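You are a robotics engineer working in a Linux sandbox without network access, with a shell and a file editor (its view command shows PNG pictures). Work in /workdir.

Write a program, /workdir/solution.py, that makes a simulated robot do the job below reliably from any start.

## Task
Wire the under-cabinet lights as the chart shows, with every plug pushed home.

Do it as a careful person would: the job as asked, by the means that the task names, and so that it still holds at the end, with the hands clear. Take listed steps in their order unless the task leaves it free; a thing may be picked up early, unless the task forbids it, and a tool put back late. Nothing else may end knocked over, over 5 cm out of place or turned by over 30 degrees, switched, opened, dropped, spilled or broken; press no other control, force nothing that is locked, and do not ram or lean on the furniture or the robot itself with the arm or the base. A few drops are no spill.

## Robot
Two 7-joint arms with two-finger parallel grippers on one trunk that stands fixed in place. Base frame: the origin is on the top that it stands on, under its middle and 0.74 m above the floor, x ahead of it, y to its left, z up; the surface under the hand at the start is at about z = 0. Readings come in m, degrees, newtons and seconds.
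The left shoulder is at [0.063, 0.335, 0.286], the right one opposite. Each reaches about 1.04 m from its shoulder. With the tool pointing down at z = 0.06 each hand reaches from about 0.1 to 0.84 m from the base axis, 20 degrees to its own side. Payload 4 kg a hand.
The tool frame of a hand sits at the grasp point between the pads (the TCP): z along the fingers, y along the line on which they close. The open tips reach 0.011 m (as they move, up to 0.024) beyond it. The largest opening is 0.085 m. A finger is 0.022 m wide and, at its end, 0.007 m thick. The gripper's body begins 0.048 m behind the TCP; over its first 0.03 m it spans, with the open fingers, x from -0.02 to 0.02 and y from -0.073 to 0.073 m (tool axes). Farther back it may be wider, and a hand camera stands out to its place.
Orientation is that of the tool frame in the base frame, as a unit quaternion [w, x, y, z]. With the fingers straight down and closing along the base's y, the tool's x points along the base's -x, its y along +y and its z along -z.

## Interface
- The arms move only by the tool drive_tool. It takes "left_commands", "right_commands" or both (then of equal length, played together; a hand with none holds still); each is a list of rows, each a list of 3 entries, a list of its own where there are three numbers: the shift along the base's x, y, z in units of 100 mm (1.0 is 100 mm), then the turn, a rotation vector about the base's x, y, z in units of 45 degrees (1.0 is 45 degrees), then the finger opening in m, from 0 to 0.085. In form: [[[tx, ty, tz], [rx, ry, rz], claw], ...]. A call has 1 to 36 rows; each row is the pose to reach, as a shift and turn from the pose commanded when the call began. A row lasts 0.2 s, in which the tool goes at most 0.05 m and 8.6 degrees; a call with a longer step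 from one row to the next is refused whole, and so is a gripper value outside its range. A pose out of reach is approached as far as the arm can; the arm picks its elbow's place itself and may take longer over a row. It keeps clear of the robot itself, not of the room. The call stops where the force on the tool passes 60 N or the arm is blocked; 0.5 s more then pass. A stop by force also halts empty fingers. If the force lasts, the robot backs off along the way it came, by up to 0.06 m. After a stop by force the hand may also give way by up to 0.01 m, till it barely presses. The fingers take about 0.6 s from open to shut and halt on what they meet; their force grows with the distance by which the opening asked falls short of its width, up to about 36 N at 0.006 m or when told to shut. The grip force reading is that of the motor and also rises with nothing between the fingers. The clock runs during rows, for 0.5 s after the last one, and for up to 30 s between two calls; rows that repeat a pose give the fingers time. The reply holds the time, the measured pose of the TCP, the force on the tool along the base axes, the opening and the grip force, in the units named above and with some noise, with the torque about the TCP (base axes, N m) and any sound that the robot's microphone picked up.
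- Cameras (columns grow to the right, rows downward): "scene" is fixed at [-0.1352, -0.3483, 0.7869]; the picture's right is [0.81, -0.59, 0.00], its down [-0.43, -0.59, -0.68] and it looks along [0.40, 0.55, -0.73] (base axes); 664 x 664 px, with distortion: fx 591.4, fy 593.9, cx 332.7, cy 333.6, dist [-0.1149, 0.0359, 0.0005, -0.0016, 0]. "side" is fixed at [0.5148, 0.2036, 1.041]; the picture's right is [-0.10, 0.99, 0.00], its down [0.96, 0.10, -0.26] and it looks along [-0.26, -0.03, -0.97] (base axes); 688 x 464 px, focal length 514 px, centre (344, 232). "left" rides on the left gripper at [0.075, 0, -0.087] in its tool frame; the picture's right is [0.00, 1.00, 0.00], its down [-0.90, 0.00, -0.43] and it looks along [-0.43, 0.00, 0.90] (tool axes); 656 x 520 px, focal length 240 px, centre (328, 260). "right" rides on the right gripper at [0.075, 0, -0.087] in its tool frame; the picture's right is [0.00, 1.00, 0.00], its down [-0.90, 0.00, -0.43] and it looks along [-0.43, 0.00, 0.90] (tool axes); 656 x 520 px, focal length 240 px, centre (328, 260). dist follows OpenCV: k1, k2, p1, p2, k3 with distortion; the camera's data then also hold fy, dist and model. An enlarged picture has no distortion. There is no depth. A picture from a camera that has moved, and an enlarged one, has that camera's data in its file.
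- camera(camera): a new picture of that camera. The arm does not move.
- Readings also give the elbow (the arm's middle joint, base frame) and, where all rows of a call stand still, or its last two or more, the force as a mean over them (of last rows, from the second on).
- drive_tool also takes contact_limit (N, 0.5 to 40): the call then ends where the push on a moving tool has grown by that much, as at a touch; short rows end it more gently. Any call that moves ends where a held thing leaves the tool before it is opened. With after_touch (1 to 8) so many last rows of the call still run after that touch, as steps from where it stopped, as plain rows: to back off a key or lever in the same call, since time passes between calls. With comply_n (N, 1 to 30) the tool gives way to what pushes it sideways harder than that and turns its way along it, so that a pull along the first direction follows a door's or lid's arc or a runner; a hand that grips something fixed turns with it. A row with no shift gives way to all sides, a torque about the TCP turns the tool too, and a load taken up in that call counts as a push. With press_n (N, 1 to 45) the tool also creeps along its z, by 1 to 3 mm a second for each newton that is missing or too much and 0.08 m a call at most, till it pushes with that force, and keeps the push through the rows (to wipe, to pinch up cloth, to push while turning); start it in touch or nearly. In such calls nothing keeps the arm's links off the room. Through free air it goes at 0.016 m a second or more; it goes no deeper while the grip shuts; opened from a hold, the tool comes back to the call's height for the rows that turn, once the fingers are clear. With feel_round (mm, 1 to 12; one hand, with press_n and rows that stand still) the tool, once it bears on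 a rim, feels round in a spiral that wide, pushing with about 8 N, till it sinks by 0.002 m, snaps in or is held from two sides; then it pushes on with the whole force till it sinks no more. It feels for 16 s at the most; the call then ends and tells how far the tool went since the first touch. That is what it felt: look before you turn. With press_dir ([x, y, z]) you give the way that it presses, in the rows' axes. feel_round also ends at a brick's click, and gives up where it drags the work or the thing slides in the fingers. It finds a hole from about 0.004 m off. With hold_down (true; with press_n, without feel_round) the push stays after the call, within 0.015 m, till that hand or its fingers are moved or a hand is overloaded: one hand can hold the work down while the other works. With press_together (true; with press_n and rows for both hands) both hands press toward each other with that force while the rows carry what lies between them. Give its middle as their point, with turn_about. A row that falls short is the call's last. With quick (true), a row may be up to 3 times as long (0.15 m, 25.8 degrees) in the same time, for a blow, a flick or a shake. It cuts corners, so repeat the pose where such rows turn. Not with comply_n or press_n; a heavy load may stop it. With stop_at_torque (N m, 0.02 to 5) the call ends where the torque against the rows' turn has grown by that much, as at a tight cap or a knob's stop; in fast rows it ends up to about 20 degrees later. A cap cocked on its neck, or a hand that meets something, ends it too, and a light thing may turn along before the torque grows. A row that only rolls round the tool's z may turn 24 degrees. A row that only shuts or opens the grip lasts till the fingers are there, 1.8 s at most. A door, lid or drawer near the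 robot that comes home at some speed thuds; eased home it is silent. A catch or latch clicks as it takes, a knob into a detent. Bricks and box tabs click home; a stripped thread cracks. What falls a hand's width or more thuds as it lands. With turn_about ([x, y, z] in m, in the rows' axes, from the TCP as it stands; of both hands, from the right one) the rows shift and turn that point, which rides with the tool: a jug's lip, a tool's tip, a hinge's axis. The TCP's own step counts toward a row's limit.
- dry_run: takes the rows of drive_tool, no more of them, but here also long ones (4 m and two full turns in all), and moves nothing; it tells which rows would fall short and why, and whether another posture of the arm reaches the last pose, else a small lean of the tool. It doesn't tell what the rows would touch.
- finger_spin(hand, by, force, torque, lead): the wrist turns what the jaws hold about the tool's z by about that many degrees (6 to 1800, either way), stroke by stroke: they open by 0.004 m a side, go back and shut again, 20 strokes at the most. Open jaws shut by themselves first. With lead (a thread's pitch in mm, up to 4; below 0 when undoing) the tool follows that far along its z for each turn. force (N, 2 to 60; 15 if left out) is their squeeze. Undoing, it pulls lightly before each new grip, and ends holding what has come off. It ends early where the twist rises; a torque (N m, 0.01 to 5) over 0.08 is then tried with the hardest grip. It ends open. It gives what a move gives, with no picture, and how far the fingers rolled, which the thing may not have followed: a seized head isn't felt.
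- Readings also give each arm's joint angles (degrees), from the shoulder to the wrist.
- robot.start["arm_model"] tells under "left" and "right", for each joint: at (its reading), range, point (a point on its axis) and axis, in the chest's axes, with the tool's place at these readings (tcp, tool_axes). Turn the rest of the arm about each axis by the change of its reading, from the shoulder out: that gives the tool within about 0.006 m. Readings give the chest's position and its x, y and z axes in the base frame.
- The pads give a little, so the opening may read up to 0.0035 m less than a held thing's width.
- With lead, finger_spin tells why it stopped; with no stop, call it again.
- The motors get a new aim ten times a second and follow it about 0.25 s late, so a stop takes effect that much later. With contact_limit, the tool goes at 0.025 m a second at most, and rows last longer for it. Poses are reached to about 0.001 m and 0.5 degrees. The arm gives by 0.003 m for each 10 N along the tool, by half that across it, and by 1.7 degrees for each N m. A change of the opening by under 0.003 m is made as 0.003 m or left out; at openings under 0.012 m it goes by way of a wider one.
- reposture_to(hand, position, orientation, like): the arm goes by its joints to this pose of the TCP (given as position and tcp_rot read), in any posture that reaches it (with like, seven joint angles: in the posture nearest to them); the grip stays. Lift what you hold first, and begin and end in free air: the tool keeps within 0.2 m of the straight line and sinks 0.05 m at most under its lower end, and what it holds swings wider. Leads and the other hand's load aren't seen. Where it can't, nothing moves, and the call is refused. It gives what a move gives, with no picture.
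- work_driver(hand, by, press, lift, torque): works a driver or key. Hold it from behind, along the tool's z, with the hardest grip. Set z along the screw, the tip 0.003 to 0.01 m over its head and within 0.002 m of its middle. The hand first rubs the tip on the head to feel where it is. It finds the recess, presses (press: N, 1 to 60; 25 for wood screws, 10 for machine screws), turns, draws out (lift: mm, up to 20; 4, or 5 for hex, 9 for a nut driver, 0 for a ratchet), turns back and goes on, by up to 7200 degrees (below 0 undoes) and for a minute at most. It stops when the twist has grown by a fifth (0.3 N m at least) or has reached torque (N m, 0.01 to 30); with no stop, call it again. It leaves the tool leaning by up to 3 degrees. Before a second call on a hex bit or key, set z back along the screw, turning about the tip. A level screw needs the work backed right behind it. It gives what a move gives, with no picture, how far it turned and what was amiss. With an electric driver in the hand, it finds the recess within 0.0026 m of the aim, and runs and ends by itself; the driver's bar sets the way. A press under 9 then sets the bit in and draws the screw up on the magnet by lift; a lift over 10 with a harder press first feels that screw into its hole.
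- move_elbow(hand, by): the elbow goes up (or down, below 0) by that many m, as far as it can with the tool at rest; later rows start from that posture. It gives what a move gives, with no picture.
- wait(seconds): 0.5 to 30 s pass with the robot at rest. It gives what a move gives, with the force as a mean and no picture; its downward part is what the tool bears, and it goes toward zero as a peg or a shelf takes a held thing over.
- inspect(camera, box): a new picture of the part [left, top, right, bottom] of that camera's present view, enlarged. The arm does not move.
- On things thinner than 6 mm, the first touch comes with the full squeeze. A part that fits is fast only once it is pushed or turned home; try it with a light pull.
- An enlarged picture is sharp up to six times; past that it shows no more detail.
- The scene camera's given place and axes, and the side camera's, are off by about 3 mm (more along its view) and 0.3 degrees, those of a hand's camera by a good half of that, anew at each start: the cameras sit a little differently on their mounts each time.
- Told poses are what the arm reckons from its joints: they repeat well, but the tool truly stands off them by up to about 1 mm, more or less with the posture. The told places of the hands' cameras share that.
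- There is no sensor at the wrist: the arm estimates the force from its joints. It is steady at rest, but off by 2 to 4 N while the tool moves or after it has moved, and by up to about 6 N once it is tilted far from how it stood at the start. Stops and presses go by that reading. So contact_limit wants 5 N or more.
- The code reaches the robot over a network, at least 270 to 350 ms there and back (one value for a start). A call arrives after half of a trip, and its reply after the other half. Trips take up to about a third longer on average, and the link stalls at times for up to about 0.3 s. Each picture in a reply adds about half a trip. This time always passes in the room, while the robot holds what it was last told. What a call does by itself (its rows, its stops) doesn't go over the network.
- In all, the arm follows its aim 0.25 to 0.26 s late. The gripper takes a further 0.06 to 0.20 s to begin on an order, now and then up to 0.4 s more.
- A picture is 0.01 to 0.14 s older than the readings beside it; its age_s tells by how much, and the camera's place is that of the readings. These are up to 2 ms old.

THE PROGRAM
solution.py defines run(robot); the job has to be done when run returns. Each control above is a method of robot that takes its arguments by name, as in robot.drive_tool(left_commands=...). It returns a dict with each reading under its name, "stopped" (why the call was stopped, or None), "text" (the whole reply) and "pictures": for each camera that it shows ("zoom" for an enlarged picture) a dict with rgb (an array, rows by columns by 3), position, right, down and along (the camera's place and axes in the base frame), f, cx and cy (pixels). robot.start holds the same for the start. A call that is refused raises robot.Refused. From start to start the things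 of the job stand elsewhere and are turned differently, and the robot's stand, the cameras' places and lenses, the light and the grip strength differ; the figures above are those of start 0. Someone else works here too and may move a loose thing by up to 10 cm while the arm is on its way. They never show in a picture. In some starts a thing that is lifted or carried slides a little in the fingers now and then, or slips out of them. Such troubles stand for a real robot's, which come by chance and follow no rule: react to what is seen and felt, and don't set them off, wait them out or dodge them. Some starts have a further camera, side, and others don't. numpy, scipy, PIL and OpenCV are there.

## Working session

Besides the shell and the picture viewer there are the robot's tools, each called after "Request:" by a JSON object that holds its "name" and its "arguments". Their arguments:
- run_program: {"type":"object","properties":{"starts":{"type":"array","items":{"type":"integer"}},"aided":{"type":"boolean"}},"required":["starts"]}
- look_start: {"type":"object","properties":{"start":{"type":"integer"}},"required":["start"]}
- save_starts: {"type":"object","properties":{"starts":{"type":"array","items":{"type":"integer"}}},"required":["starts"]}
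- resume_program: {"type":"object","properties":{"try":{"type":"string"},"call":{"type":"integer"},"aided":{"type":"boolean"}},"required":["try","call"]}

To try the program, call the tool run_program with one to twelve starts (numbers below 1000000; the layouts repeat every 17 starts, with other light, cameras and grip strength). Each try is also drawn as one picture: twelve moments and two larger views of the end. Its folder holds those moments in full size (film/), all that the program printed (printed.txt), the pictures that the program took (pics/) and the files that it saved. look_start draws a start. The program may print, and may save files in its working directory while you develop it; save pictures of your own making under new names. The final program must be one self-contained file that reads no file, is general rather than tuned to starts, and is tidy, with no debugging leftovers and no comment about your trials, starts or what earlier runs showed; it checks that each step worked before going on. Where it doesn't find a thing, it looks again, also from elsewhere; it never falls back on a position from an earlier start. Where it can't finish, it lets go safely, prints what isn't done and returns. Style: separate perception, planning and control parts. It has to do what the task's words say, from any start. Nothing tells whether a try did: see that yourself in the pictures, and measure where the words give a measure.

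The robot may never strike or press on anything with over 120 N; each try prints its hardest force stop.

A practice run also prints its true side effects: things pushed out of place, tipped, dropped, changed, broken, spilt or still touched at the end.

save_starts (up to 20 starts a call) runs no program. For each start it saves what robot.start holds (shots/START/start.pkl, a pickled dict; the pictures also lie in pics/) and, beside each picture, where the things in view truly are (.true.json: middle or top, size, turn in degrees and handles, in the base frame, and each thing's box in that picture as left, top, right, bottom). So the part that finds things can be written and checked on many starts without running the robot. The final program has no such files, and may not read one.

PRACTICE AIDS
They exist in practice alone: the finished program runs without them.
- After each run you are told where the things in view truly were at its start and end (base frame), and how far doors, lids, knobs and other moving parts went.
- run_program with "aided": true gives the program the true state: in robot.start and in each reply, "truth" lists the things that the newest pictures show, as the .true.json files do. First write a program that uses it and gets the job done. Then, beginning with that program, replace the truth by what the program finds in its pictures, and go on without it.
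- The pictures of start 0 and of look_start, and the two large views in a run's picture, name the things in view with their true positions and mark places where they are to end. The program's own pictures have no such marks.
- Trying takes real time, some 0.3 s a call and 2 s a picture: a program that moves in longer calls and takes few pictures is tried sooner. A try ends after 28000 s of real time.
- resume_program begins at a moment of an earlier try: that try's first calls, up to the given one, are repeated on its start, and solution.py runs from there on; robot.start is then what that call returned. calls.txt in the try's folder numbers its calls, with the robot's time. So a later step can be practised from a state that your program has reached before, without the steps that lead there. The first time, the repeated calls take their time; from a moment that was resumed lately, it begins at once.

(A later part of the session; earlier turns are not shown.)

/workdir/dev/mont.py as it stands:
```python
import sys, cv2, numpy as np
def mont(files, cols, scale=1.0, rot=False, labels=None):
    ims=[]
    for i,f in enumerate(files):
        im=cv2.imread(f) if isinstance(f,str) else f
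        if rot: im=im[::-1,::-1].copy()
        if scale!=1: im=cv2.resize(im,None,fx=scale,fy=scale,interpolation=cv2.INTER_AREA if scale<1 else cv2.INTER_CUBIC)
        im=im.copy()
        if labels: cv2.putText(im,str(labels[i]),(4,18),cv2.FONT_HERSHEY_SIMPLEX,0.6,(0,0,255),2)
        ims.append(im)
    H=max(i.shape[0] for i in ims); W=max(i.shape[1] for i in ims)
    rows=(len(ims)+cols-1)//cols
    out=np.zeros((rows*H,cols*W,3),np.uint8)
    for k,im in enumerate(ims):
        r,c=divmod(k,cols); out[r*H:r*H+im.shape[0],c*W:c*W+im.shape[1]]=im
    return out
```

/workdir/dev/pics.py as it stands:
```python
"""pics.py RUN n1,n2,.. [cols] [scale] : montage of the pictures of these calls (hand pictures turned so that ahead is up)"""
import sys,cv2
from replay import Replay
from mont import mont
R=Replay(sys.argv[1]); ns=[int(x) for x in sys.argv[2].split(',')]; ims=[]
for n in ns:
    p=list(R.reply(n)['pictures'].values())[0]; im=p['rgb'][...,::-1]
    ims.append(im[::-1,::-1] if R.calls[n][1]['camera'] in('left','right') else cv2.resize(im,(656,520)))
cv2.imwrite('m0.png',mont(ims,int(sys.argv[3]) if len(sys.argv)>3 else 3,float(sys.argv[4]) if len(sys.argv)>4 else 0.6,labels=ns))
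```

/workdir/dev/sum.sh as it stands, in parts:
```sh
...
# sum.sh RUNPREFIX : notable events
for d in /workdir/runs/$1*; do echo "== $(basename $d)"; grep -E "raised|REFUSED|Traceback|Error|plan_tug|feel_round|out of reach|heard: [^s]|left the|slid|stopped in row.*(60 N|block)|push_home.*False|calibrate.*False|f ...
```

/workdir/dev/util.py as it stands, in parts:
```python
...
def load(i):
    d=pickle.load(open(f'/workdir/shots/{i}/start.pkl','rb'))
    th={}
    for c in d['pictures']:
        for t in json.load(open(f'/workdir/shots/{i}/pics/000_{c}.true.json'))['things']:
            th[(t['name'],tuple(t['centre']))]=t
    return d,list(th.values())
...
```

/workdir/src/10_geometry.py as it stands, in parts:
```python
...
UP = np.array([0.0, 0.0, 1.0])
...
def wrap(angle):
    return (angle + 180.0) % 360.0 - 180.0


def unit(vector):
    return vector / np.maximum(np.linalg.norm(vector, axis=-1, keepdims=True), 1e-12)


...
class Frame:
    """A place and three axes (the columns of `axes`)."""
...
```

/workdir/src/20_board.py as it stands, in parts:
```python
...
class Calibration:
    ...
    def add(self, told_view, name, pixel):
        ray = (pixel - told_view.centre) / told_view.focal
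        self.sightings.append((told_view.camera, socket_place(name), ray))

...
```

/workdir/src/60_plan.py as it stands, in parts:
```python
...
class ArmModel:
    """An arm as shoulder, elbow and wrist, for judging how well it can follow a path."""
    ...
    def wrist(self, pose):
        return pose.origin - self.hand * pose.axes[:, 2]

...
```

View /workdir/runs/012_start1710/film.png

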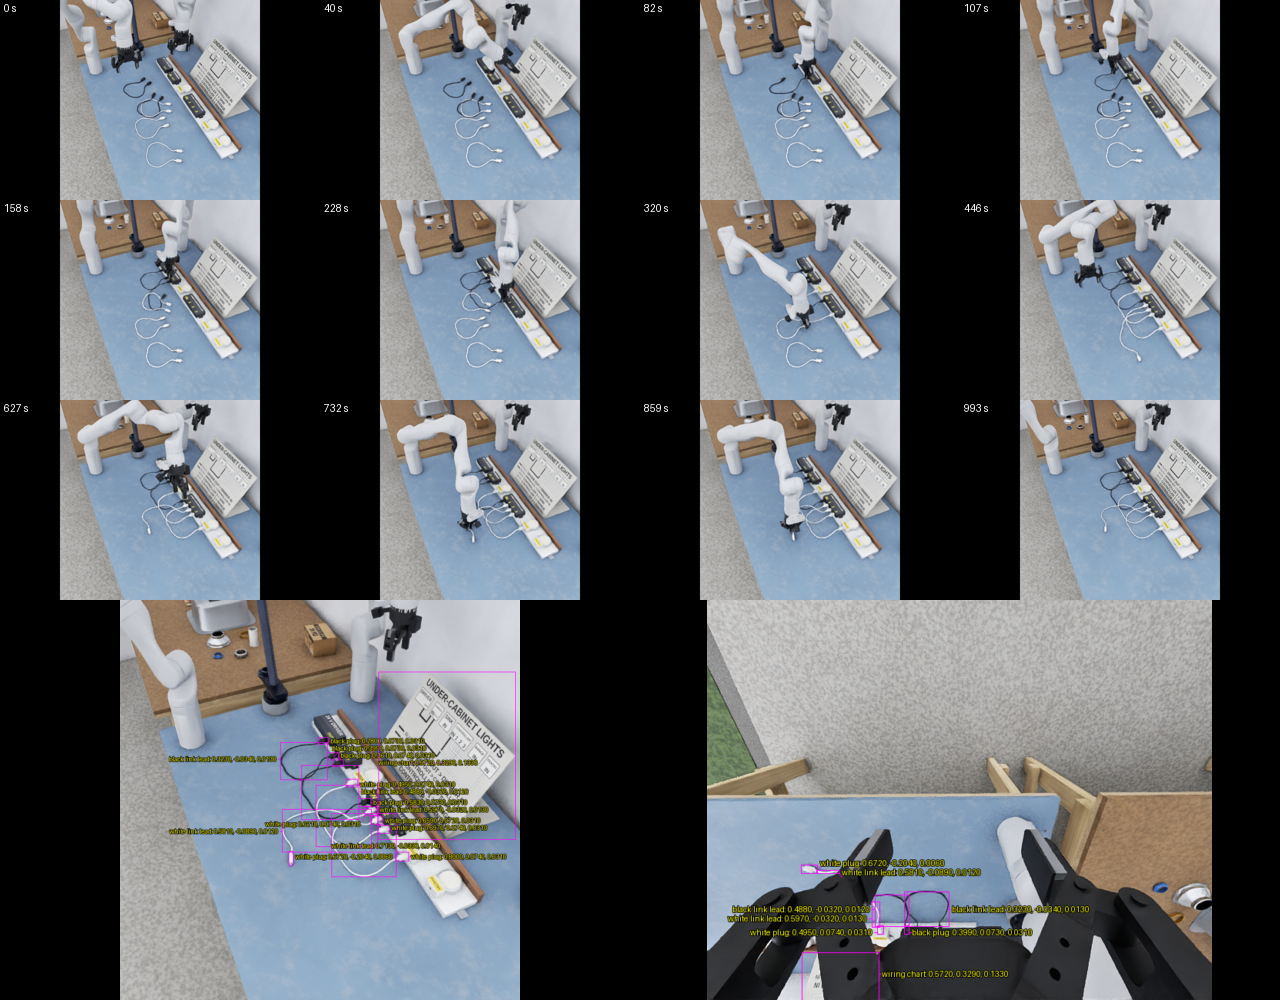

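```bash
cd /workdir/dev; cat lib.py; cat t_plan.py; cat > t_arm.py <<'EOF'
import glob,pickle,numpy as np
from lib import *
rows=[]
for d in sorted(glob.glob('/workdir/runs/*')):
    try: calls=pickle.load(open(d+'/rec.pkl','rb'))
    except Exception: continue
    st=calls[0][2]
    chest=Frame(np.array(st["chest position"]),np.array(st["chest axes"]).T)
    arms={s:ArmModel(st['arm_model'][s],chest) for s in('left','right')}
    for n,(name,kw,r) in enumerate(calls):
        if name!='drive_tool' or not isinstance(r,dict): continue
        s='left' if 'left_commands' in kw else 'right'; a=arms[s]
        q=r[s+'_tcp_rot']; p=Frame(np.array(r[s+'_position']),Rotation.from_quat([*q[1:],q[0]]).as_matrix())
        along,across=p.axes[:,2],p.axes[:,1]; w=a.wrist(p); reach=np.linalg.norm(w-a.shoulder); line=unit(w-a.shoulder)
        run=(a.upper**2+reach**2-a.fore**2)/(2*reach); up=unit(UP-line*line[2]); rad=np.sqrt(max(a.upper**2-run**2,0)); rise=up*rad
        def tw(sw):
            e=rise*np.cos(sw)+np.cross(rise,line)*np.sin(sw)
            f=unit(line*(reach-run)-e); h=np.cross(along,f)
            return np.degrees(np.arctan2(np.dot(np.cross(h,across),along),np.dot(h,across))), np.degrees(np.arccos(f@along))
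        el=np.array(r[s+'_elbow'])-a.shoulder
        sw=np.arctan2(el@np.cross(up,line),el@up)
        j7=a.twist_sign*r[s+'_joint angles'][6]
        t0,b0=tw(0); t1,b1=tw(sw); t1=j7+wrap(t1-j7); t0=t1+wrap(t0-t1)
        rows.append((d.split('/')[-1],n,s,a.upper+a.fore-reach,t0,np.degrees(sw),t1,j7,b0,b1,'out of reach' in r['text'],r[s+'_joint angles']))
print(len(rows), st['arm_model']['right']['range'], a.upper,a.fore,a.hand)
R=[r for r in rows if abs(r[4])>165 or r[10]]
seen=set()
for r in sorted(R,key=lambda r:abs(r[4])):
    k=(r[2],round(r[3]/0.03),round(r[4]/6),round(r[5]/15),r[10])
    if k in seen: continue
    seen.add(k); print(r[0],r[1],r[2][0],'slack %.3f t0 %.0f swing %.0f t1 %.0f j7 %.0f bend %.0f %.0f'%r[3:10],'OUT' if r[10] else '',np.round(r[11]).astype(int).tolist())
EOF
python3 t_arm.py | tail -90
```

```text
import glob,sys,types,pickle,json,time
def load_src(upto='99'):
    m=types.ModuleType('sol'); sys.modules['sol']=m
    for f in sorted(glob.glob('/workdir/src/*.py')):
        if f.split('/')[-1][:2]<=upto: exec(compile(open(f).read(),f,'exec'),m.__dict__)
    return m
S=load_src()
globals().update({k:v for k,v in S.__dict__.items() if not k.startswith('__')})
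from util import load,mont,pic
np.set_printoptions(precision=4,suppress=True,linewidth=200)
from lib import *
def arms_of(d,board):
    chest=Frame(np.array(d['chest position']),np.array(d['chest axes']).T)
    arms={h:ArmModel(d['arm_model'][h],chest) for h in('left','right')}
    for h,o in (('left','right'),('right','left')):
        arms[h].board=board; arms[h].avoid=park_pose(arms[o],board)[0]
    return arms
def true_pose(t):
    return frame(t['centre'],t['yaw']+90)@frame([0.008,0,0])
if __name__=='__main__':
  order=['DRIVER OUT','DIMMER IN','DIMMER OUT','CONTROLLER IN','SINK','CONTROLLER 3','CONTROLLER 1','RANGE','CONTROLLER 2','PANTRY']
  for i in range(17):
    d,th=load(i); board=find_board([View.of(p) for p in d['pictures'].values()]); arms=arms_of(d,board)
    plugs=sorted([t for t in th if 'plug' in t['name']],key=lambda t:(t['name'],-board.local(t['centre'])[1]))
    t0=time.time(); out=[]
    for t,s in zip(plugs,order):
        T=plan_transfers(arms,true_pose(t),board,s)
        out.append('--' if not T else f'{T[0].side[0]}{T[0].cost:.1f}/{T[0].pitch},{T[0].roll},{T[0].seat_roll}')
    print(i,' '.join(out),round(time.time()-t0,1))
    if i in(0,8,9):
        print('   ',[(h,calibration_poses(a,board)[0],round(a.strain(calibration_poses(a,board)[1]),1),park_pose(a,board)) for h,a in arms.items()])
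        print('   ',[(o[1],round(o[0],1),o[2].origin.round(2),tool_angles(o[2]).round()) for o in [survey_poses(arms,board,y)[0] for y in (0.26,0.09,-0.09,-0.2,-0.35)]])
1856 [[-175.0, 175.0], [-126.0, 126.0], [-175.0, 175.0], [2.0, 145.0], [-175.0, 175.0], [-117.0, 117.0], [-175.0, 175.0]] 0.42086902950918115 0.3143799452891358 0.3095001292406838
009_start9 251 r slack -0.005 t0 122 swing 82 t1 122 j7 120 bend 53 53 OUT [-152, -89, -93, 1, -74, 54, -120]
012_start1711 140 r slack 0.029 t0 165 swing 12 t1 162 j7 160 bend 81 81  [28, 66, 15, 35, -14, 80, -160]
012_start1701 207 r slack 0.431 t0 -166 swing -24 t1 -111 j7 -113 bend 22 29  [-40, 40, -38, 133, 42, 29, 113]
009_start13 3 l slack 0.251 t0 167 swing 45 t1 123 j7 123 bend 44 61  [10, 53, -59, 99, 52, 60, 123]
012_start1704 205 r slack 0.469 t0 -168 swing -53 t1 -59 j7 -61 bend 21 43  [-74, 58, -67, 140, 65, 43, 61]
012_start1701 19 r slack 0.305 t0 -168 swing 4 t1 -173 j7 -175 bend 37 37 OUT [-143, -32, -175, 111, -2, 37, 175]
012_start1704 19 r slack 0.337 t0 -168 swing 3 t1 -174 j7 -176 bend 34 34  [-140, -29, -175, 117, -2, 34, 176]
009_start8 162 l slack 0.049 t0 168 swing 32 t1 154 j7 155 bend 62 66  [55, 71, -32, 43, 36, 65, 155]
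009_start3 19 r slack 0.272 t0 -169 swing -41 t1 -125 j7 -126 bend 41 57  [7, 49, -56, 103, 49, 56, 126]
009_start8 159 l slack 0.043 t0 169 swing 33 t1 157 j7 157 bend 69 73  [56, 67, -34, 40, 34, 72, 157]
007_start0 4 l slack 0.284 t0 169 swing 18 t1 145 j7 147 bend 40 44  [19, 38, -29, 105, 26, 43, 147]
009_start3 45 l slack 0.360 t0 174 swing 8 t1 162 j7 164 bend 40 41  [-18, 28, -15, 120, 9, 40, 164]
009_start3 47 l slack 0.380 t0 174 swing 11 t1 154 j7 156 bend 31 32  [-20, 34, -19, 124, 18, 32, 156]
008_start0 47 l slack 0.322 t0 -175 swing -22 t1 -147 j7 -146 bend 43 48  [3, 35, 39, 114, -28, 48, -146]
008_start0 49 l slack 0.324 t0 -175 swing -23 t1 -144 j7 -143 bend 39 44  [1, 41, 37, 114, -30, 45, -143]
009_start8 21 r slack 0.324 t0 -180 swing -10 t1 -164 j7 -166 bend 35 37  [16, 32, -18, 114, 16, 36, 166]
009_start9 243 r slack 0.059 t0 181 swing 76 t1 152 j7 150 bend 42 64  [-146, -82, -102, 47, -87, 66, -150]
012_start1701 187 r slack 0.443 t0 186 swing 62 t1 113 j7 112 bend 24 67  [-155, -59, -97, 135, -63, 68, -112]
009_start8 205 r slack 0.441 t0 -187 swing -16 t1 -149 j7 -152 bend 20 26  [-37, 36, -26, 135, 40, 26, 152]
009_start8 204 r slack 0.433 t0 -187 swing -17 t1 -152 j7 -155 bend 25 31  [-39, 33, -30, 133, 35, 31, 155]
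009_start3 197 l slack 0.088 t0 188 swing 43 t1 163 j7 163 bend 54 63  [52, 69, -46, 58, 48, 62, 163]
012_start1701 185 r slack 0.423 t0 189 swing 63 t1 120 j7 118 bend 35 71  [-153, -56, -91, 131, -55, 71, -118]
009_start13 48 l slack 0.377 t0 -191 swing -17 t1 -163 j7 -161 bend 32 37  [1, 35, 32, 125, -32, 37, -161]
009_start13 46 l slack 0.362 t0 -192 swing -12 t1 -174 j7 -172 bend 39 42  [-2, 28, 27, 122, -21, 42, -172]
012_start1710 213 r slack 0.236 t0 195 swing 78 t1 140 j7 138 bend 59 95  [61, 61, 101, 98, -60, 96, -138]
009_start13 216 l slack 0.094 t0 197 swing 44 t1 171 j7 172 bend 59 68  [48, 63, -48, 60, 45, 67, 172]
012_start1711 214 r slack 0.032 t0 198 swing 89 t1 176 j7 175 bend 66 84  [32, 81, 92, 38, -87, 85, -175]
012_start1704 215 r slack 0.300 t0 -199 swing -74 t1 -134 j7 -135 bend 56 85  [-57, 70, -86, 108, 53, 84, 135]
012_start1704 212 r slack 0.315 t0 -200 swing -74 t1 -131 j7 -132 bend 49 82  [-56, 74, -82, 111, 58, 81, 132]
012_start1710 212 r slack 0.038 t0 204 swing 88 t1 177 j7 176 bend 51 69 OUT [37, 81, 91, 41, -87, 70, -176]
012_start1704 206 r slack 0.390 t0 -204 swing -74 t1 -125 j7 -126 bend 39 76  [-62, 72, -84, 125, 60, 75, 126]
012_start1710 205 r slack 0.045 t0 207 swing 80 t1 176 j7 175 bend 46 62  [38, 81, 83, 44, -81, 63, -175]
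012_start1710 207 r slack 0.042 t0 208 swing 86 t1 177 j7 176 bend 44 62 OUT [38, 84, 88, 43, -86, 63, -176]
012_start1710 208 r slack 0.058 t0 209 swing 84 t1 173 j7 172 bend 44 65  [41, 80, 87, 50, -85, 66, -172]
012_start1711 183 r slack 0.332 t0 214 swing -31 t1 73 j7 -54 bend 28 1  [-27, 54, -38, 115, 7, -1, 54]
```

```bash
cd /workdir/dev; grep -n -B4 "y=-0.20 w\[ 0.625" ../runs/012_start1710/log.txt | cut -c1-200; grep -B3 "y=-0.04 w\[ 0.626" ../runs/012_start1710/log.txt | cut -c1-200; cat t_survey.py | head -40
```

```text
346-   #243 t512.2 r 4  [ 0.5798 -0.1815  0.0752] [-164.    -0.1    0.1] F [1.0, 1.0, 0.9] w 0.0187 j7 43.3 
347-   #244 t516.6 r 18  [ 0.7495 -0.0546  0.2986] [ 90.1 -21.8  -0.3] F [1.2, 0.1, 0.4] w 0.085 j7 -94.7 
348-   #245 pic58 inspect {'camera': 'right', 'box': [0, 0, 370, 293]}
349-   #246 pic59 inspect {'camera': 'right', 'box': [286, 0, 656, 293]}
350:survey [1.3s] y=-0.20 w[ 0.625 -0.18 ]h-13>None c68
   #250 t524.6 r 6  [ 0.5901 -0.0545  0.3007] [89.9 -0.1 -0.1] F [1.1, 2.2, 1.6] w 0.085 j7 -91.4 
   #251 pic62 inspect {'camera': 'right', 'box': [0, 0, 370, 293]}
   #252 pic63 inspect {'camera': 'right', 'box': [286, 0, 656, 293]}
survey [1.4s] y=-0.04 w[ 0.626 -0.18 ]h-14>CONTROLLER 2 c85
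from lib import *
import sys
from t_plan import true_pose
PILLARS=[(np.array([0.06,0.33]),0.07),(np.array([0.06,-0.33]),0.07),(np.array([0,0.]),0.11)]
def draw(table,plugs,layers=False):
    im=np.zeros(table.seen.shape+(3,),np.uint8)
    for v in table.views:
        c,s=v.sample(table.grid); im[s]=c[s]
    im[~table.seen]//=2
    im=np.ascontiguousarray(im[...,::-1])
    lay=np.dstack([table.layers['black'],table.layers['white'],table.layers['white']])*255
    lay=np.ascontiguousarray(lay.astype(np.uint8))
    done=[]
    for k,p in enumerate(plugs):
        a,b=table.cells(p.pose.point([0.01,0,0])),table.cells(p.tail)
        cv2.line(im,tuple(np.int32(a)),tuple(np.int32(b)),(0,0,255),1); cv2.circle(im,tuple(np.int32(a)),3,(0,255,0),1)
        if p.cord is not None and p.mate not in done and not (p.socket and p.mate and p.mate.socket):
            cv2.polylines(im,[np.int32(np.round(table.cells(p.cord)))],False,[(255,0,255),(0,200,0),(0,128,255),(255,0,0),(0,255,255)][len(done)%5],1); done.append(p)
    f=lambda x: np.ascontiguousarray(np.transpose(x,(1,0,2))[::-1,::-1])
    return np.vstack([f(im),f(lay)]) if layers else f(im)
if __name__=='__main__':
  for run in sys.argv[1:]:
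    D=pickle.load(open(f'../runs/{run}/survey.pkl','rb'))
    for h,(vs,b,truth) in D.items():
        views=[View(v[0],Frame(v[1],v[2]),v[3],v[4]) for v in vs]; board=Frame(*b)
        table=TableMap(views,board,PILLARS)
        T=[true_pose(t) for t in truth if 'plug' in t['name']]
        allp=[]
        for col,n in (('black',4),('white',6)):
            P=find_leads(table,col,[],[],n); allp+=P; out=[]
            for p in P:
                t=min(T,key=lambda t:np.linalg.norm(t.origin-p.pose.origin)); i=[k for k,x in enumerate(T) if x is t][0]; p.i=i
            for p in P:
                t=T[p.i]
                out.append(f"{p.i}-{p.mate.i if p.mate else None} c{p.certainty:.0f} e{np.linalg.norm(p.pose.origin-t.origin)*1000:.0f} r{finger_room(table,p)}")
            print(run,h,col,' | '.join(out))
        cv2.imwrite(f'm_{run}_{h}.png',draw(table,allp,True))
```

```bash
cd /workdir/dev; python3 pics.py 012_start1710 245,246,251,252 2 0.8
```

```text
(no output)
```

View /workdir/dev/m0.png

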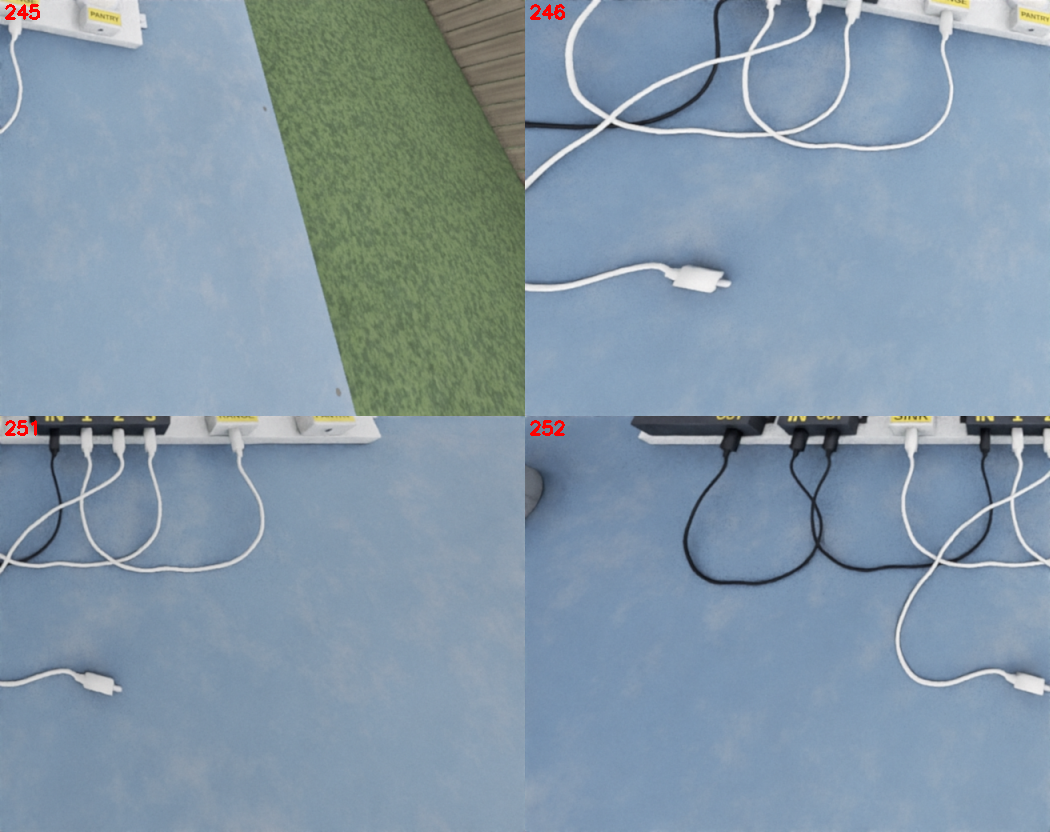

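```bash
cd /workdir; for r in 1701 1704 1710 1711; do grep -B2 "^read_chart" runs/012_start$r/log.txt | cut -c1-160; done; echo; grep -B12 -A8 "did not arrive" runs/012_start1704/log.txt | cut -c1-330 | head -40
```

```text
   #21 t39.0 r 11  [ 0.458  -0.0363  0.2797] [ 0.   0.1 43.7] F [4.2, 2.2, -1.4] w 0.0853 j7 105.3 
   #22 pic8 inspect {'camera': 'right', 'box': [129, 23, 527, 338]}
read_chart [1.8s] NOTE unread
   #23 t43.0 r 4  [0.4582 0.0444 0.2393] [-0.2  0.2 44.2] F [4.3, -0.1, 0.5] w 0.0853 j7 103.2 
   #24 pic9 inspect {'camera': 'right', 'box': [119, 37, 537, 369]}
read_chart [1.8s] [('DRIVER OUT', 'DIMMER IN'), ('DIMMER OUT', 'CONTROLLER IN'), ('CONTROLLER 3', 'SINK'), ('CONTROLLER 1', 'RANGE'), ('CONTROLLER 2', 'PANTRY')
   #21 t38.8 r 12  [ 0.4146 -0.0391  0.2798] [ 1.1  0.4 43.8] F [-0.6, -1.7, -0.3] w 0.0853 j7 92.8 
   #22 pic8 inspect {'camera': 'right', 'box': [122, 15, 528, 337]}
read_chart [1.8s] [('DRIVER OUT', 'DIMMER IN'), ('DIMMER OUT', 'CONTROLLER IN'), ('CONTROLLER 3', 'SINK'), ('CONTROLLER 1', 'RANGE'), ('CONTROLLER 2', 'PANTRY')
   #22 t40.0 r 12  [0.5856 0.1091 0.2806] [89.9  0.3 43.6] F [0.1, 0.0, 1.9] w 0.085 j7 -82.5 
   #23 pic8 inspect {'camera': 'right', 'box': [130, 22, 527, 337]}
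read_chart [1.9s] NOTE unread
   #24 t44.1 r 4  [0.5066 0.1107 0.2395] [90.2  0.  44.3] F [0.9, 1.0, 2.9] w 0.085 j7 -70.5 
   #25 pic9 inspect {'camera': 'right', 'box': [119, 34, 540, 368]}
read_chart [1.9s] [('DRIVER OUT', 'DIMMER IN'), ('DIMMER OUT', 'CONTROLLER IN'), ('CONTROLLER 3', 'SINK'), ('CONTROLLER 1', 'RANGE'), ('CONTROLLER 2', 'PANTRY')
   #22 t40.5 r 12  [0.584  0.11   0.2807] [90.   0.1 44.3] F [-2.1, -1.7, -0.8] w 0.0853 j7 -102.6 
   #23 pic8 inspect {'camera': 'right', 'box': [127, 17, 530, 336]}
read_chart [1.9s] NOTE unread
   #24 t44.6 r 4  [0.5031 0.1104 0.2395] [90.   0.1 43.9] F [-2.0, 2.9, 0.4] w 0.0853 j7 -96.1 
   #25 pic9 inspect {'camera': 'right', 'box': [118, 36, 539, 369]}
read_chart [2.0s] [('DRIVER OUT', 'DIMMER IN'), ('DIMMER OUT', 'CONTROLLER IN'), ('CONTROLLER 3', 'SINK'), ('CONTROLLER 1', 'RANGE'), ('CONTROLLER 2', 'PANTRY')

   #113 pic29 inspect {'camera': 'right', 'box': [0, 0, 370, 293]}
   #114 pic30 inspect {'camera': 'right', 'box': [286, 0, 656, 293]}
survey [2.1s] y=-0.01 w[ 0.282 -0.226]h33>1 c149 | w[ 0.252 -0.177]h30>0 c149 | w[ 0.274 -0.437]h-37>3 c147 | w[ 0.308 -0.392]h-38>2 c147 | w[ 0.3   -0.031]h-16>SINK c150
finger_room [0.0s] w[ 0.3   -0.031]h-16 0.0048 err [ 0.0985  0.3797 -0.0902] dh 0.5
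plan_transfer [0.0s] right w[ 0.3   -0.031]h-16 -> CONTROLLER 3 pitch 0 roll 0 seat -10 cost 1.2 sure 150
   #115 t225.1 r 8  [ 0.2999 -0.0312  0.0863] [-15.3  -0.1  -0.9] F [-0.7, -1.8, 1.9] w 0.0853 j7 147.9 
   #116 pic31 inspect {'camera': 'right', 'box': [253, 198, 401, 315]}
finger_room [0.0s] w[ 0.301 -0.032]h-16 0.0048 err [0.8638 0.2041 0.0249] dh 0.4
   #117 t227.5 r 5  [ 0.2995 -0.0307  0.0492] [-15.6   0.1  -0.4] F [-0.5, -1.5, 0.8] w 0.0188 j7 151.6 
   #118 t229.4 r 3 {'contact_limit': 9} [ 0.2987 -0.0313  0.0289] [-15.7   0.    0.1] F [-0.1, -2.6, 2.8] w 0.0188 j7 153.7 
   #119 t235.7 r 3  [ 0.299  -0.0316  0.031 ] [-15.7   0.    0.2] F [-0.9, -4.0, 6.5] w 0.0128 j7 153.3 
   #120 t244.6 r 8 {'contact_limit': 12} [ 0.302  -0.1427  0.0541] [-0.2 -9.8  0.1] F [0.8, -1.2, 0.7] w 0.0 j7 164.1 
plug_in raised Setback('the plug did not arrive')
   #121 t246.2 r 3  [ 0.3021 -0.1425  0.0542] [-0.2 -9.8  0.1] F [0.7, -1.3, 0.7] w 0.0188 j7 164.1 
   #122 t247.9 r 4  [ 0.3026 -0.1349  0.099 ] [-0.2 -9.8  0.1] F [0.0, -2.4, -1.2] w 0.0188 j7 159.3 
   #123 t251.7 r 14  [ 0.2102 -0.5549  0.3395] [-90.   -0.2   0.1] F [0.3, -2.2, 0.6] w 0.0853 j7 105.4 
   #124 t256.8 l 21  [ 0.3368 -0.0469  0.1335] [12.6 -0.  26.6] F [0.5, 1.8, 0.0] w 0.0853 j7 57.1 
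   #125 t258.6 l 5  [ 0.3534 -0.1523  0.1102] [-0.  0. 30.] F [2.6, 1.5, 0.7] w 0.0853 j7 64.0 
   #126 pic32 inspect {'camera': 'left', 'box': [269, 183, 400, 287]}
inspect_sockets [0.1s] empty ['CONTROLLER 3'] of 1 NOTE
   #127 t261.4 l 7  [ 0.2495 -0.0506  0.2999] [-0.3 -0.2 -0.3] F [0.9, -0.4, -1.1] w 0.0853 j7 100.8 
```

```bash
cd /workdir; f() { sed 's/the force on the tool changed[^]]*/TOUCH/; s/stopped in row \([0-9]*\) ([a-z]* hand): /r\1 /g; s/, .press_dir.: \[[^]]*\]//' | cut -c1-260; }; grep -B16 -A16 "push_home.*False" runs/012_start1710/log.txt | f; echo ------; grep -B11 -A1 "press_n': 45.*heard: snap" runs/012_start1711/log.txt | f
```

```text
   #88 t182.8 l 9 {'contact_limit': 12} [0.5837 0.0073 0.0523] [90.3  0.3 -0.2] F [-0.5, -0.3, 1.2] w 0.0121 j7 49.5 
   #89 pic25 inspect {'camera': 'left', 'box': [217, 242, 436, 416]}
sight_sockets [0.0s] ['CONTROLLER IN'] of ['CONTROLLER IN'] miss [0.0978 0.1308]
fit_held_plug [0.0s] match 0.81 0.89 moved [ 0.5305 -0.3262 -0.0685] [ 0.1 -0.1 -0.4] err [ 1.538  -0.8994  0.1676] dh 0.4
   #90 t185.0 l 4  [0.5831 0.0525 0.052 ] [89.8  0.1  0.2] F [1.1, -0.6, 0.3] w 0.0121 j7 52.3 
   #91 t186.2 l 2  [0.5837 0.054  0.0518] [89.8  0.1  0.1] F [0.9, -0.8, 0.8] w 0.0121 j7 52.4 
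   #92 t187.9 l 1 {'contact_limit': 7} [0.5829 0.0612 0.0513] [89.8  0.1 -0.2] F [0.1, -2.1, 0.3] w 0.0121 j7 53.0 ["r1 TOUCH]
   #93 t190.8 l 10 {'press_n': 14} [0.5828 0.0631 0.0522] [89.4 -0.4 -1.5] F [3.5, -14.6, -2.9] w 0.0121 j7 54.1 
enter [0.0s] True at [-4.34    0.0807 -0.2466]
   #94 t193.7 l 10 {'press_n': 24} [0.5824 0.0643 0.0522] [88.9 -0.6 -2.3] F [5.2, -24.1, -6.0] w 0.0121 j7 54.9 
   #95 t196.5 l 10 {'press_n': 34} [0.5823 0.0653 0.0523] [88.6 -0.8 -3.1] F [6.7, -33.9, -7.1] w 0.0121 j7 55.6 
   #96 t199.3 l 10 {'press_n': 45} [0.5822 0.0714 0.0542] [88.3 -1.1 -3.6] F [4.4, -43.5, -7.3] w 0.0121 j7 56.5 
   #97 t202.2 l 10 {'press_n': 45} [0.5822 0.0715 0.0543] [88.3 -1.2 -3.9] F [3.3, -45.0, -7.2] w 0.0121 j7 56.5 
   #98 t204.2 l 6 {'press_n': 3} [0.5828 0.0706 0.0534] [89.7 -0.2 -0.4] F [-1.1, -2.9, 3.9] w 0.0121 j7 53.7 
   #99 t205.9 l 3  [0.5842 0.0713 0.0531] [89.8 -0.3 -0.5] F [0.7, -2.5, 2.2] w 0.0187 j7 53.7 
   #100 t207.5 l 4  [0.5835 0.0734 0.0967] [89.7 -0.2 -0.4] F [-1.4, -0.6, 0.4] w 0.0187 j7 54.5 
push_home [0.0s] False
   #101 t209.4 l 5  [0.5848 0.0496 0.1103] [90.1 -0.1 30.3] F [-0.7, -0.4, -0.9] w 0.0846 j7 46.3 
   #102 pic26 inspect {'camera': 'left', 'box': [263, 186, 394, 290]}
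inspect_sockets [0.0s] empty [] of 1 NOTE
   #103 t211.8 l 5  [0.5847 0.0623 0.1118] [89.8  0.2 -0. ] F [-0.1, -0.5, -0.3] w 0.0191 j7 54.0 
   #104 t213.7 l 5  [0.5836 0.0624 0.072 ] [89.8  0.2  0.1] F [-0.6, 1.0, 0.4] w 0.0191 j7 53.3 
   #105 t215.5 l 3 {'contact_limit': 9} [0.5835 0.0622 0.0525] [90.4 -0.2 -0.1] F [-1.1, 1.2, 1.2] w 0.0191 j7 52.4 
   #106 t217.3 l 3  [0.5835 0.0621 0.0524] [90.4 -0.2 -0.1] F [-0.8, 1.0, 1.2] w 0.0121 j7 52.4 
   #107 t220.2 l 10 {'press_n': 24} [0.5824 0.0631 0.0528] [89.4 -0.8 -2.3] F [4.1, -23.9, 0.6] w 0.0121 j7 54.2 
   #108 t223.0 l 10 {'press_n': 34} [0.5821 0.0636 0.0531] [89.1 -1.  -3.1] F [7.4, -33.5, -2.0] w 0.0121 j7 54.9 
   #109 t225.9 l 10 {'press_n': 45} [0.5822 0.0717 0.0542] [89.4 -1.2 -2.7] F [4.7, -44.6, -0.8] w 0.0121 j7 54.9 ['heard: snap']
   #110 t228.0 l 6 {'press_n': 3} [0.583  0.0712 0.0538] [90.3 -0.2 -0.3] F [-1.0, -3.3, 2.8] w 0.0121 j7 53.1 
   #111 t229.6 l 3  [0.5824 0.0713 0.0527] [90.2 -0.2 -0.4] F [-0.5, -3.4, 0.6] w 0.0187 j7 53.2 
   #112 t231.3 l 4  [0.5833 0.0731 0.0975] [90.3 -0.3 -0.3] F [-0.7, 2.1, -1.9] w 0.0187 j7 53.9 
push_home [0.0s] True
   #113 t233.8 l 8  [ 0.5182 -0.0549  0.3003] [90.1  0.1  0.2] F [-0.6, 0.3, 0.8] w 0.085 j7 44.1 
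   #114 pic27 inspect {'camera': 'left', 'box': [0, 0, 370, 293]}
------
   #71 t146.7 l 8  [0.5836 0.0062 0.0528] [90.3  0.2  0.1] F [0.6, -0.7, -0.5] w 0.0119 j7 46.6 
   #72 pic21 inspect {'camera': 'left', 'box': [218, 242, 437, 415]}
sight_sockets [0.0s] ['CONTROLLER IN'] of ['CONTROLLER IN'] miss [0.2465 0.0705]
fit_held_plug [0.2s] match 0.62 0.92 moved [0.4583 0.6868 0.0217] [-0.1 -0.   0.8] err [0.231  0.2283 0.5723] dh 0.2
   #73 t149.1 l 4  [0.5833 0.0522 0.0518] [90.2 -0.2 -0.3] F [0.4, -1.9, 1.3] w 0.0119 j7 49.3 
   #74 t150.4 l 2  [0.5839 0.0537 0.0528] [90.2  0.1 -1.2] F [-1.6, -0.6, -0.1] w 0.0119 j7 50.0 
   #75 t152.1 l 1 {'contact_limit': 7} [0.5833 0.0604 0.0517] [90.1  0.1 -1.1] F [0.4, -1.9, -0.5] w 0.0119 j7 50.3 ["r1 TOUCH]
   #76 t155.0 l 10 {'press_n': 14} [0.583  0.0621 0.0523] [89.7 -0.2 -2.3] F [3.2, -13.9, -3.6] w 0.0119 j7 51.4 
enter [0.0s] True at [-4.677   0.371  -0.3551]
   #77 t157.8 l 10 {'press_n': 24} [0.5828 0.0637 0.0525] [89.2 -0.4 -3.2] F [5.2, -23.9, -7.0] w 0.0119 j7 52.3 
   #78 t160.7 l 10 {'press_n': 34} [0.5827 0.0644 0.0528] [88.8 -0.7 -4. ] F [8.7, -34.4, -8.8] w 0.0119 j7 53.0 
   #79 t163.6 l 10 {'press_n': 45} [0.5828 0.0685 0.0531] [89.  -1.2 -4.7] F [4.8, -44.5, -8.9] w 0.0119 j7 53.4 ['heard: snap']
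   #80 t165.7 l 6 {'press_n': 3} [0.5833 0.0674 0.0521] [90.   0.  -1.5] F [0.4, -3.2, -2.2] w 0.0119 j7 51.1 
```

```bash
cd /workdir/dev; cat > t_push.py <<'EOF'
import glob,pickle,sys,numpy as np
from lib import *
for d in sorted(glob.glob('/workdir/runs/*')):
    if d.split('/')[-1][:3]<sys.argv[1]: continue
    try: calls=pickle.load(open(d+'/rec.pkl','rb'))
    except Exception: continue
    out=[]; prev=None; seq=[]
    for n,(name,kw,r) in enumerate(calls):
        if name!='drive_tool' or not isinstance(r,dict): continue
        s='left' if 'left_commands' in kw else 'right'
        q=r[s+'_tcp_rot']; p=Frame(np.array(r[s+'_position']),Rotation.from_quat([*q[1:],q[0]]).as_matrix()); F=np.array(r[s+'_force'])
        if kw.get('press_n',0)>5:
            if not seq: p0,F0=prev
            way=np.array(kw['press_dir']); B=np.column_stack([way,np.cross(UP,way),UP])
            rot=Rotation.from_matrix(p.axes@p0.axes.T).as_rotvec(degrees=True)@B
            seq.append(f"{kw['press_n']}:{(p.origin-p0.origin)@way*1000:.1f}"+('*' if 'snap' in r['text'] else ''))
            last=(((F-F0)@B)[1:].round(0).tolist(),rot.round(1).tolist()) if 'snap' not in r['text'] or len(seq)==1 else last
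        elif seq:
            out.append(f"  #{n} {s[0]} {p0.origin[:2].round(2)} {' '.join(seq)} F{last[0]} r{last[1]}"); seq=[]
        prev=p,F
    if out: print(d.split('/')[-1]); print('\n'.join(out))
EOF
python3 t_push.py 009
```

```text
009_start13
  #38 l [0.41 0.29] 14:10.7* F[-4.0, 3.0] r[-0.0, 0.7, 0.1]
  #59 l [0.41 0.37] 14:2.0 24:5.8* F[2.0, 6.0] r[-0.2, 1.1, -0.1]
  #95 l [0.41 0.07] 14:1.0 24:6.4* F[2.0, 5.0] r[-0.3, 0.5, -0.3]
  #114 l [0.41 0.25] 14:1.1 24:6.8* F[-1.0, 1.0] r[0.0, 0.8, 0.4]
  #133 l [ 0.41 -0.05] 14:1.5 24:6.0* F[3.0, 3.0] r[0.1, 0.7, -0.3]
  #153 l [0.41 0.15] 14:0.5 24:2.5 34:8.4* F[-0.0, 8.0] r[0.1, 1.4, -0.2]
  #172 l [ 0.41 -0.15] 14:3.2 24:7.7* F[5.0, 3.0] r[0.6, 1.1, -0.2]
  #191 l [0.41 0.03] 14:3.2 24:8.2* F[3.0, 5.0] r[-0.1, 1.5, -0.6]
  #210 l [ 0.41 -0.01] 14:1.5 24:5.7* F[2.0, 6.0] r[0.2, 0.8, -0.2]
  #228 l [ 0.41 -0.26] 14:5.6* F[6.0, 4.0] r[0.5, 0.8, -0.1]
009_start3
  #37 r [0.41 0.24] 14:2.8 24:8.4* F[-8.0, 3.0] r[-0.5, 1.3, 0.5]
  #58 l [0.41 0.32] 14:2.2 24:6.4* F[-1.0, 7.0] r[0.2, 1.5, 0.2]
  #77 l [0.41 0.02] 14:4.4 24:9.2* F[2.0, 4.0] r[0.2, 1.1, -0.2]
  #95 l [0.41 0.2 ] 14:4.0* F[-1.0, 4.0] r[-0.0, 0.4, -0.2]
  #113 l [ 0.41 -0.1 ] 14:6.0* F[5.0, 5.0] r[0.3, 0.9, -0.2]
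  #132 l [0.41 0.1 ] 14:1.2 24:6.5* F[0.0, 4.0] r[0.3, 0.8, -0.2]
  #150 l [ 0.41 -0.02] 14:5.3* F[2.0, 5.0] r[0.3, 0.9, -0.3]
  #168 l [ 0.41 -0.2 ] 14:6.1* F[7.0, 6.0] r[0.5, 1.0, -0.2]
  #187 l [ 0.41 -0.06] 14:4.1 24:9.4* F[3.0, 3.0] r[0.3, 1.0, -0.4]
  #205 l [ 0.41 -0.31] 14:7.0* F[7.0, 5.0] r[0.6, 1.0, -0.3]
009_start8
  #39 r [0.41 0.22] 14:1.7 24:7.1* F[-4.0, 3.0] r[-0.1, 0.8, -0.1]
  #58 r [0.41 0.14] 14:5.0 24:10.1* F[-3.0, 4.0] r[-0.5, 1.0, 0.1]
  #76 r [0.41 0.1 ] 14:5.5* F[-2.0, 3.0] r[-0.1, 0.3, 0.3]
  #94 r [ 0.41 -0.08] 14:4.6* F[-3.0, 5.0] r[-0.3, 0.5, 0.5]
  #115 l [ 0.41 -0.2 ] 14:2.4 24:6.4* F[4.0, 3.0] r[-0.1, 0.7, -0.2]
  #134 l [0.41 0.01] 14:7.5 24:9.5* F[1.0, 4.0] r[0.2, 0.8, -0.3]
  #153 l [ 0.41 -0.12] 14:1.8 24:6.0* F[4.0, 4.0] r[0.5, 0.6, -0.3]
  #172 l [ 0.41 -0.3 ] 14:2.9 24:7.4* F[8.0, 7.0] r[0.5, 0.7, -0.0]
  #194 r [ 0.41 -0.42] 14:1.3 24:6.6* F[-1.0, 6.0] r[0.2, 0.9, -0.0]
  #215 r [ 0.41 -0.16] 14:1.2 24:6.5* F[-1.0, 3.0] r[0.1, 1.0, 0.4]
009_start9
  #38 l [0.28 0.06] 14:5.2* F[2.0, -5.0] r[-0.2, 0.6, 0.2]
  #56 l [0.36 0.06] 14:5.5* F[1.0, -4.0] r[-0.2, 1.2, -0.2]
  #74 l [0.58 0.06] 14:5.6* F[-2.0, -3.0] r[-0.2, 0.7, -0.6]
  #93 l [0.4  0.06] 14:2.4 24:6.3* F[1.0, -2.0] r[-0.1, 1.2, -0.6]
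  #111 l [0.5  0.06] 14:5.9* F[1.0, -4.0] r[-0.2, 0.6, -0.1]
  #142 l [0.69 0.06] 14:5.6* F[-7.0, -5.0] r[-0.4, 1.2, -0.3]
  #179 r [0.62 0.06] 14:5.6* F[9.0, 4.0] r[0.4, 0.7, -0.2]
  #210 r [0.79 0.06] 14:5.5* F[12.0, 3.0] r[0.3, 0.5, -0.2]
  #234 r [0.66 0.06] 14:9.5* F[9.0, 5.0] r[0.4, 0.9, -0.4]
  #256 r [0.9  0.06] 14:0.0 24:0.0 34:0.0 45:0.0 45:0.0 F[-0.0, -0.0] r[0.0, 0.0, 0.0]
  #262 r [0.9  0.05] 14:9.4* F[13.0, 4.0] r[0.5, 0.4, -0.3]
012_start1701
  #39 r [0.41 0.27] 14:5.4* F[-9.0, 8.0] r[-0.6, 1.1, 0.1]
  #57 r [0.41 0.19] 14:2.9 24:7.6* F[-8.0, 7.0] r[-0.5, 1.3, -0.0]
  #74 r [0.41 0.15] 14:5.7* F[-6.0, 1.0] r[-0.5, 0.3, 0.1]
  #91 r [ 0.41 -0.03] 14:5.7* F[-0.0, 8.0] r[0.1, 0.7, -0.3]
  #108 r [ 0.41 -0.15] 14:10.3* F[2.0, 5.0] r[-0.1, 1.1, 0.5]
  #125 r [0.41 0.06] 14:6.0* F[-2.0, 4.0] r[-0.5, 1.0, 0.0]
  #142 r [ 0.41 -0.25] 14:8.3* F[3.0, 6.0] r[-0.3, 1.6, 0.2]
  #176 l [ 0.41 -0.07] 14:3.5 24:7.6* F[5.0, 4.0] r[0.5, 1.1, -0.3]
  #196 r [ 0.41 -0.37] 14:8.5* F[-0.0, -1.0] r[0.5, 0.7, -0.1]
  #216 r [ 0.41 -0.11] 14:4.2 24:9.2* F[-3.0, 8.0] r[-0.2, 1.3, 0.4]
012_start1704
  #38 r [0.36 0.19] 14:2.0 24:7.3* F[-5.0, 6.0] r[0.0, 1.0, 0.3]
  #56 r [0.36 0.27] 14:1.7 24:5.5* F[-5.0, 3.0] r[-0.3, 1.2, 0.3]
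  #74 r [ 0.36 -0.03] 14:2.2 24:6.7* F[-2.0, 6.0] r[-0.2, 1.3, 0.3]
  #92 r [0.36 0.15] 14:1.6 24:7.0* F[-3.0, 3.0] r[-0.2, 0.7, 0.0]
  #109 r [0.36 0.06] 14:5.0* F[-1.0, 2.0] r[0.1, 0.5, 0.3]
  #141 l [ 0.36 -0.15] 14:9.8* F[3.0, -1.0] r[0.2, 0.9, -0.2]
  #159 l [ 0.36 -0.07] 14:1.6 24:6.5* F[2.0, 4.0] r[0.2, 0.7, -0.1]
  #176 l [ 0.36 -0.25] 14:5.7* F[6.0, 5.0] r[0.3, 0.9, -0.1]
  #195 r [ 0.36 -0.11] 14:3.2 24:5.9* F[-2.0, 4.0] r[0.0, 1.0, 0.2]
  #213 r [ 0.36 -0.37] 14:1.4 24:6.2* F[-2.0, 4.0] r[0.0, 1.1, 0.3]
012_start1710
  #41 l [0.36 0.06] 14:5.1* F[-0.0, -4.0] r[0.2, 0.9, -0.2]
  #59 l [0.28 0.06] 14:2.8 24:5.3* F[1.0, -4.0] r[-0.1, 0.9, -0.3]
  #77 l [0.4  0.06] 14:1.7 24:6.4* F[-1.0, -4.0] r[-0.2, 0.6, -0.2]
  #98 l [0.58 0.06] 14:1.9 24:3.1 34:4.1 45:10.2 45:10.3 F[-3.0, -8.0] r[-1.2, 3.7, -1.5]
  #110 l [0.58 0.06] 24:1.0 34:1.5 45:9.6* F[-8.0, -3.0] r[-0.7, 3.0, -1.4]
  #128 l [0.5  0.06] 14:2.1 24:6.2* F[-3.0, -6.0] r[-0.4, 1.7, -0.5]
  #145 l [0.69 0.06] 14:4.6* F[-6.0, -4.0] r[-0.5, 0.5, -0.3]
  #164 r [0.79 0.06] 14:1.7 24:7.4* F[9.0, 6.0] r[0.5, 1.1, -0.4]
  #182 r [0.62 0.06] 14:5.1 24:9.8* F[7.0, 5.0] r[0.6, 1.1, 0.1]
  #199 r [0.66 0.05] 14:4.2* F[3.0, 1.0] r[0.3, 0.6, -0.1]
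012_start1711
  #42 l [0.36 0.06] 14:1.7 24:5.7* F[1.0, -3.0] r[-0.2, 0.9, -0.2]
  #60 l [0.28 0.06] 14:1.7 24:6.1* F[2.0, -4.0] r[0.2, 1.1, -0.2]
  #80 l [0.58 0.06] 14:1.7 24:3.3 34:4.0 45:8.1* F[-8.0, -8.0] r[-0.7, 3.0, -1.3]
  #97 l [0.4  0.06] 14:5.6* F[-2.0, -4.0] r[-0.1, 0.9, -0.2]
  #115 l [0.69 0.06] 14:1.5 24:6.0* F[-1.0, -0.0] r[-0.1, 0.4, -0.4]
  #133 l [0.5  0.06] 14:1.5 24:6.7* F[-3.0, -5.0] r[-0.5, 1.3, -0.5]
  #151 r [0.62 0.06] 14:5.3* F[5.0, 4.0] r[-0.1, 0.4, 0.1]
  #169 r [0.79 0.06] 14:2.4 24:6.4* F[8.0, 3.0] r[0.4, 0.5, -0.3]
  #208 r [0.66 0.06] 14:3.5 24:7.6* F[6.0, 4.0] r[0.5, 0.5, -0.4]
  #227 r [0.9  0.05] 14:3.9 24:9.4* F[15.0, 3.0] r[0.2, 0.5, -0.4]
```

```bash
cd /workdir/dev; python3 pics.py 012_start1704 116,126 2 0.8; cp m0.png m1.png; python3 pics.py 012_start1701 22,24 2 1.0
```

```text
(no output)
```

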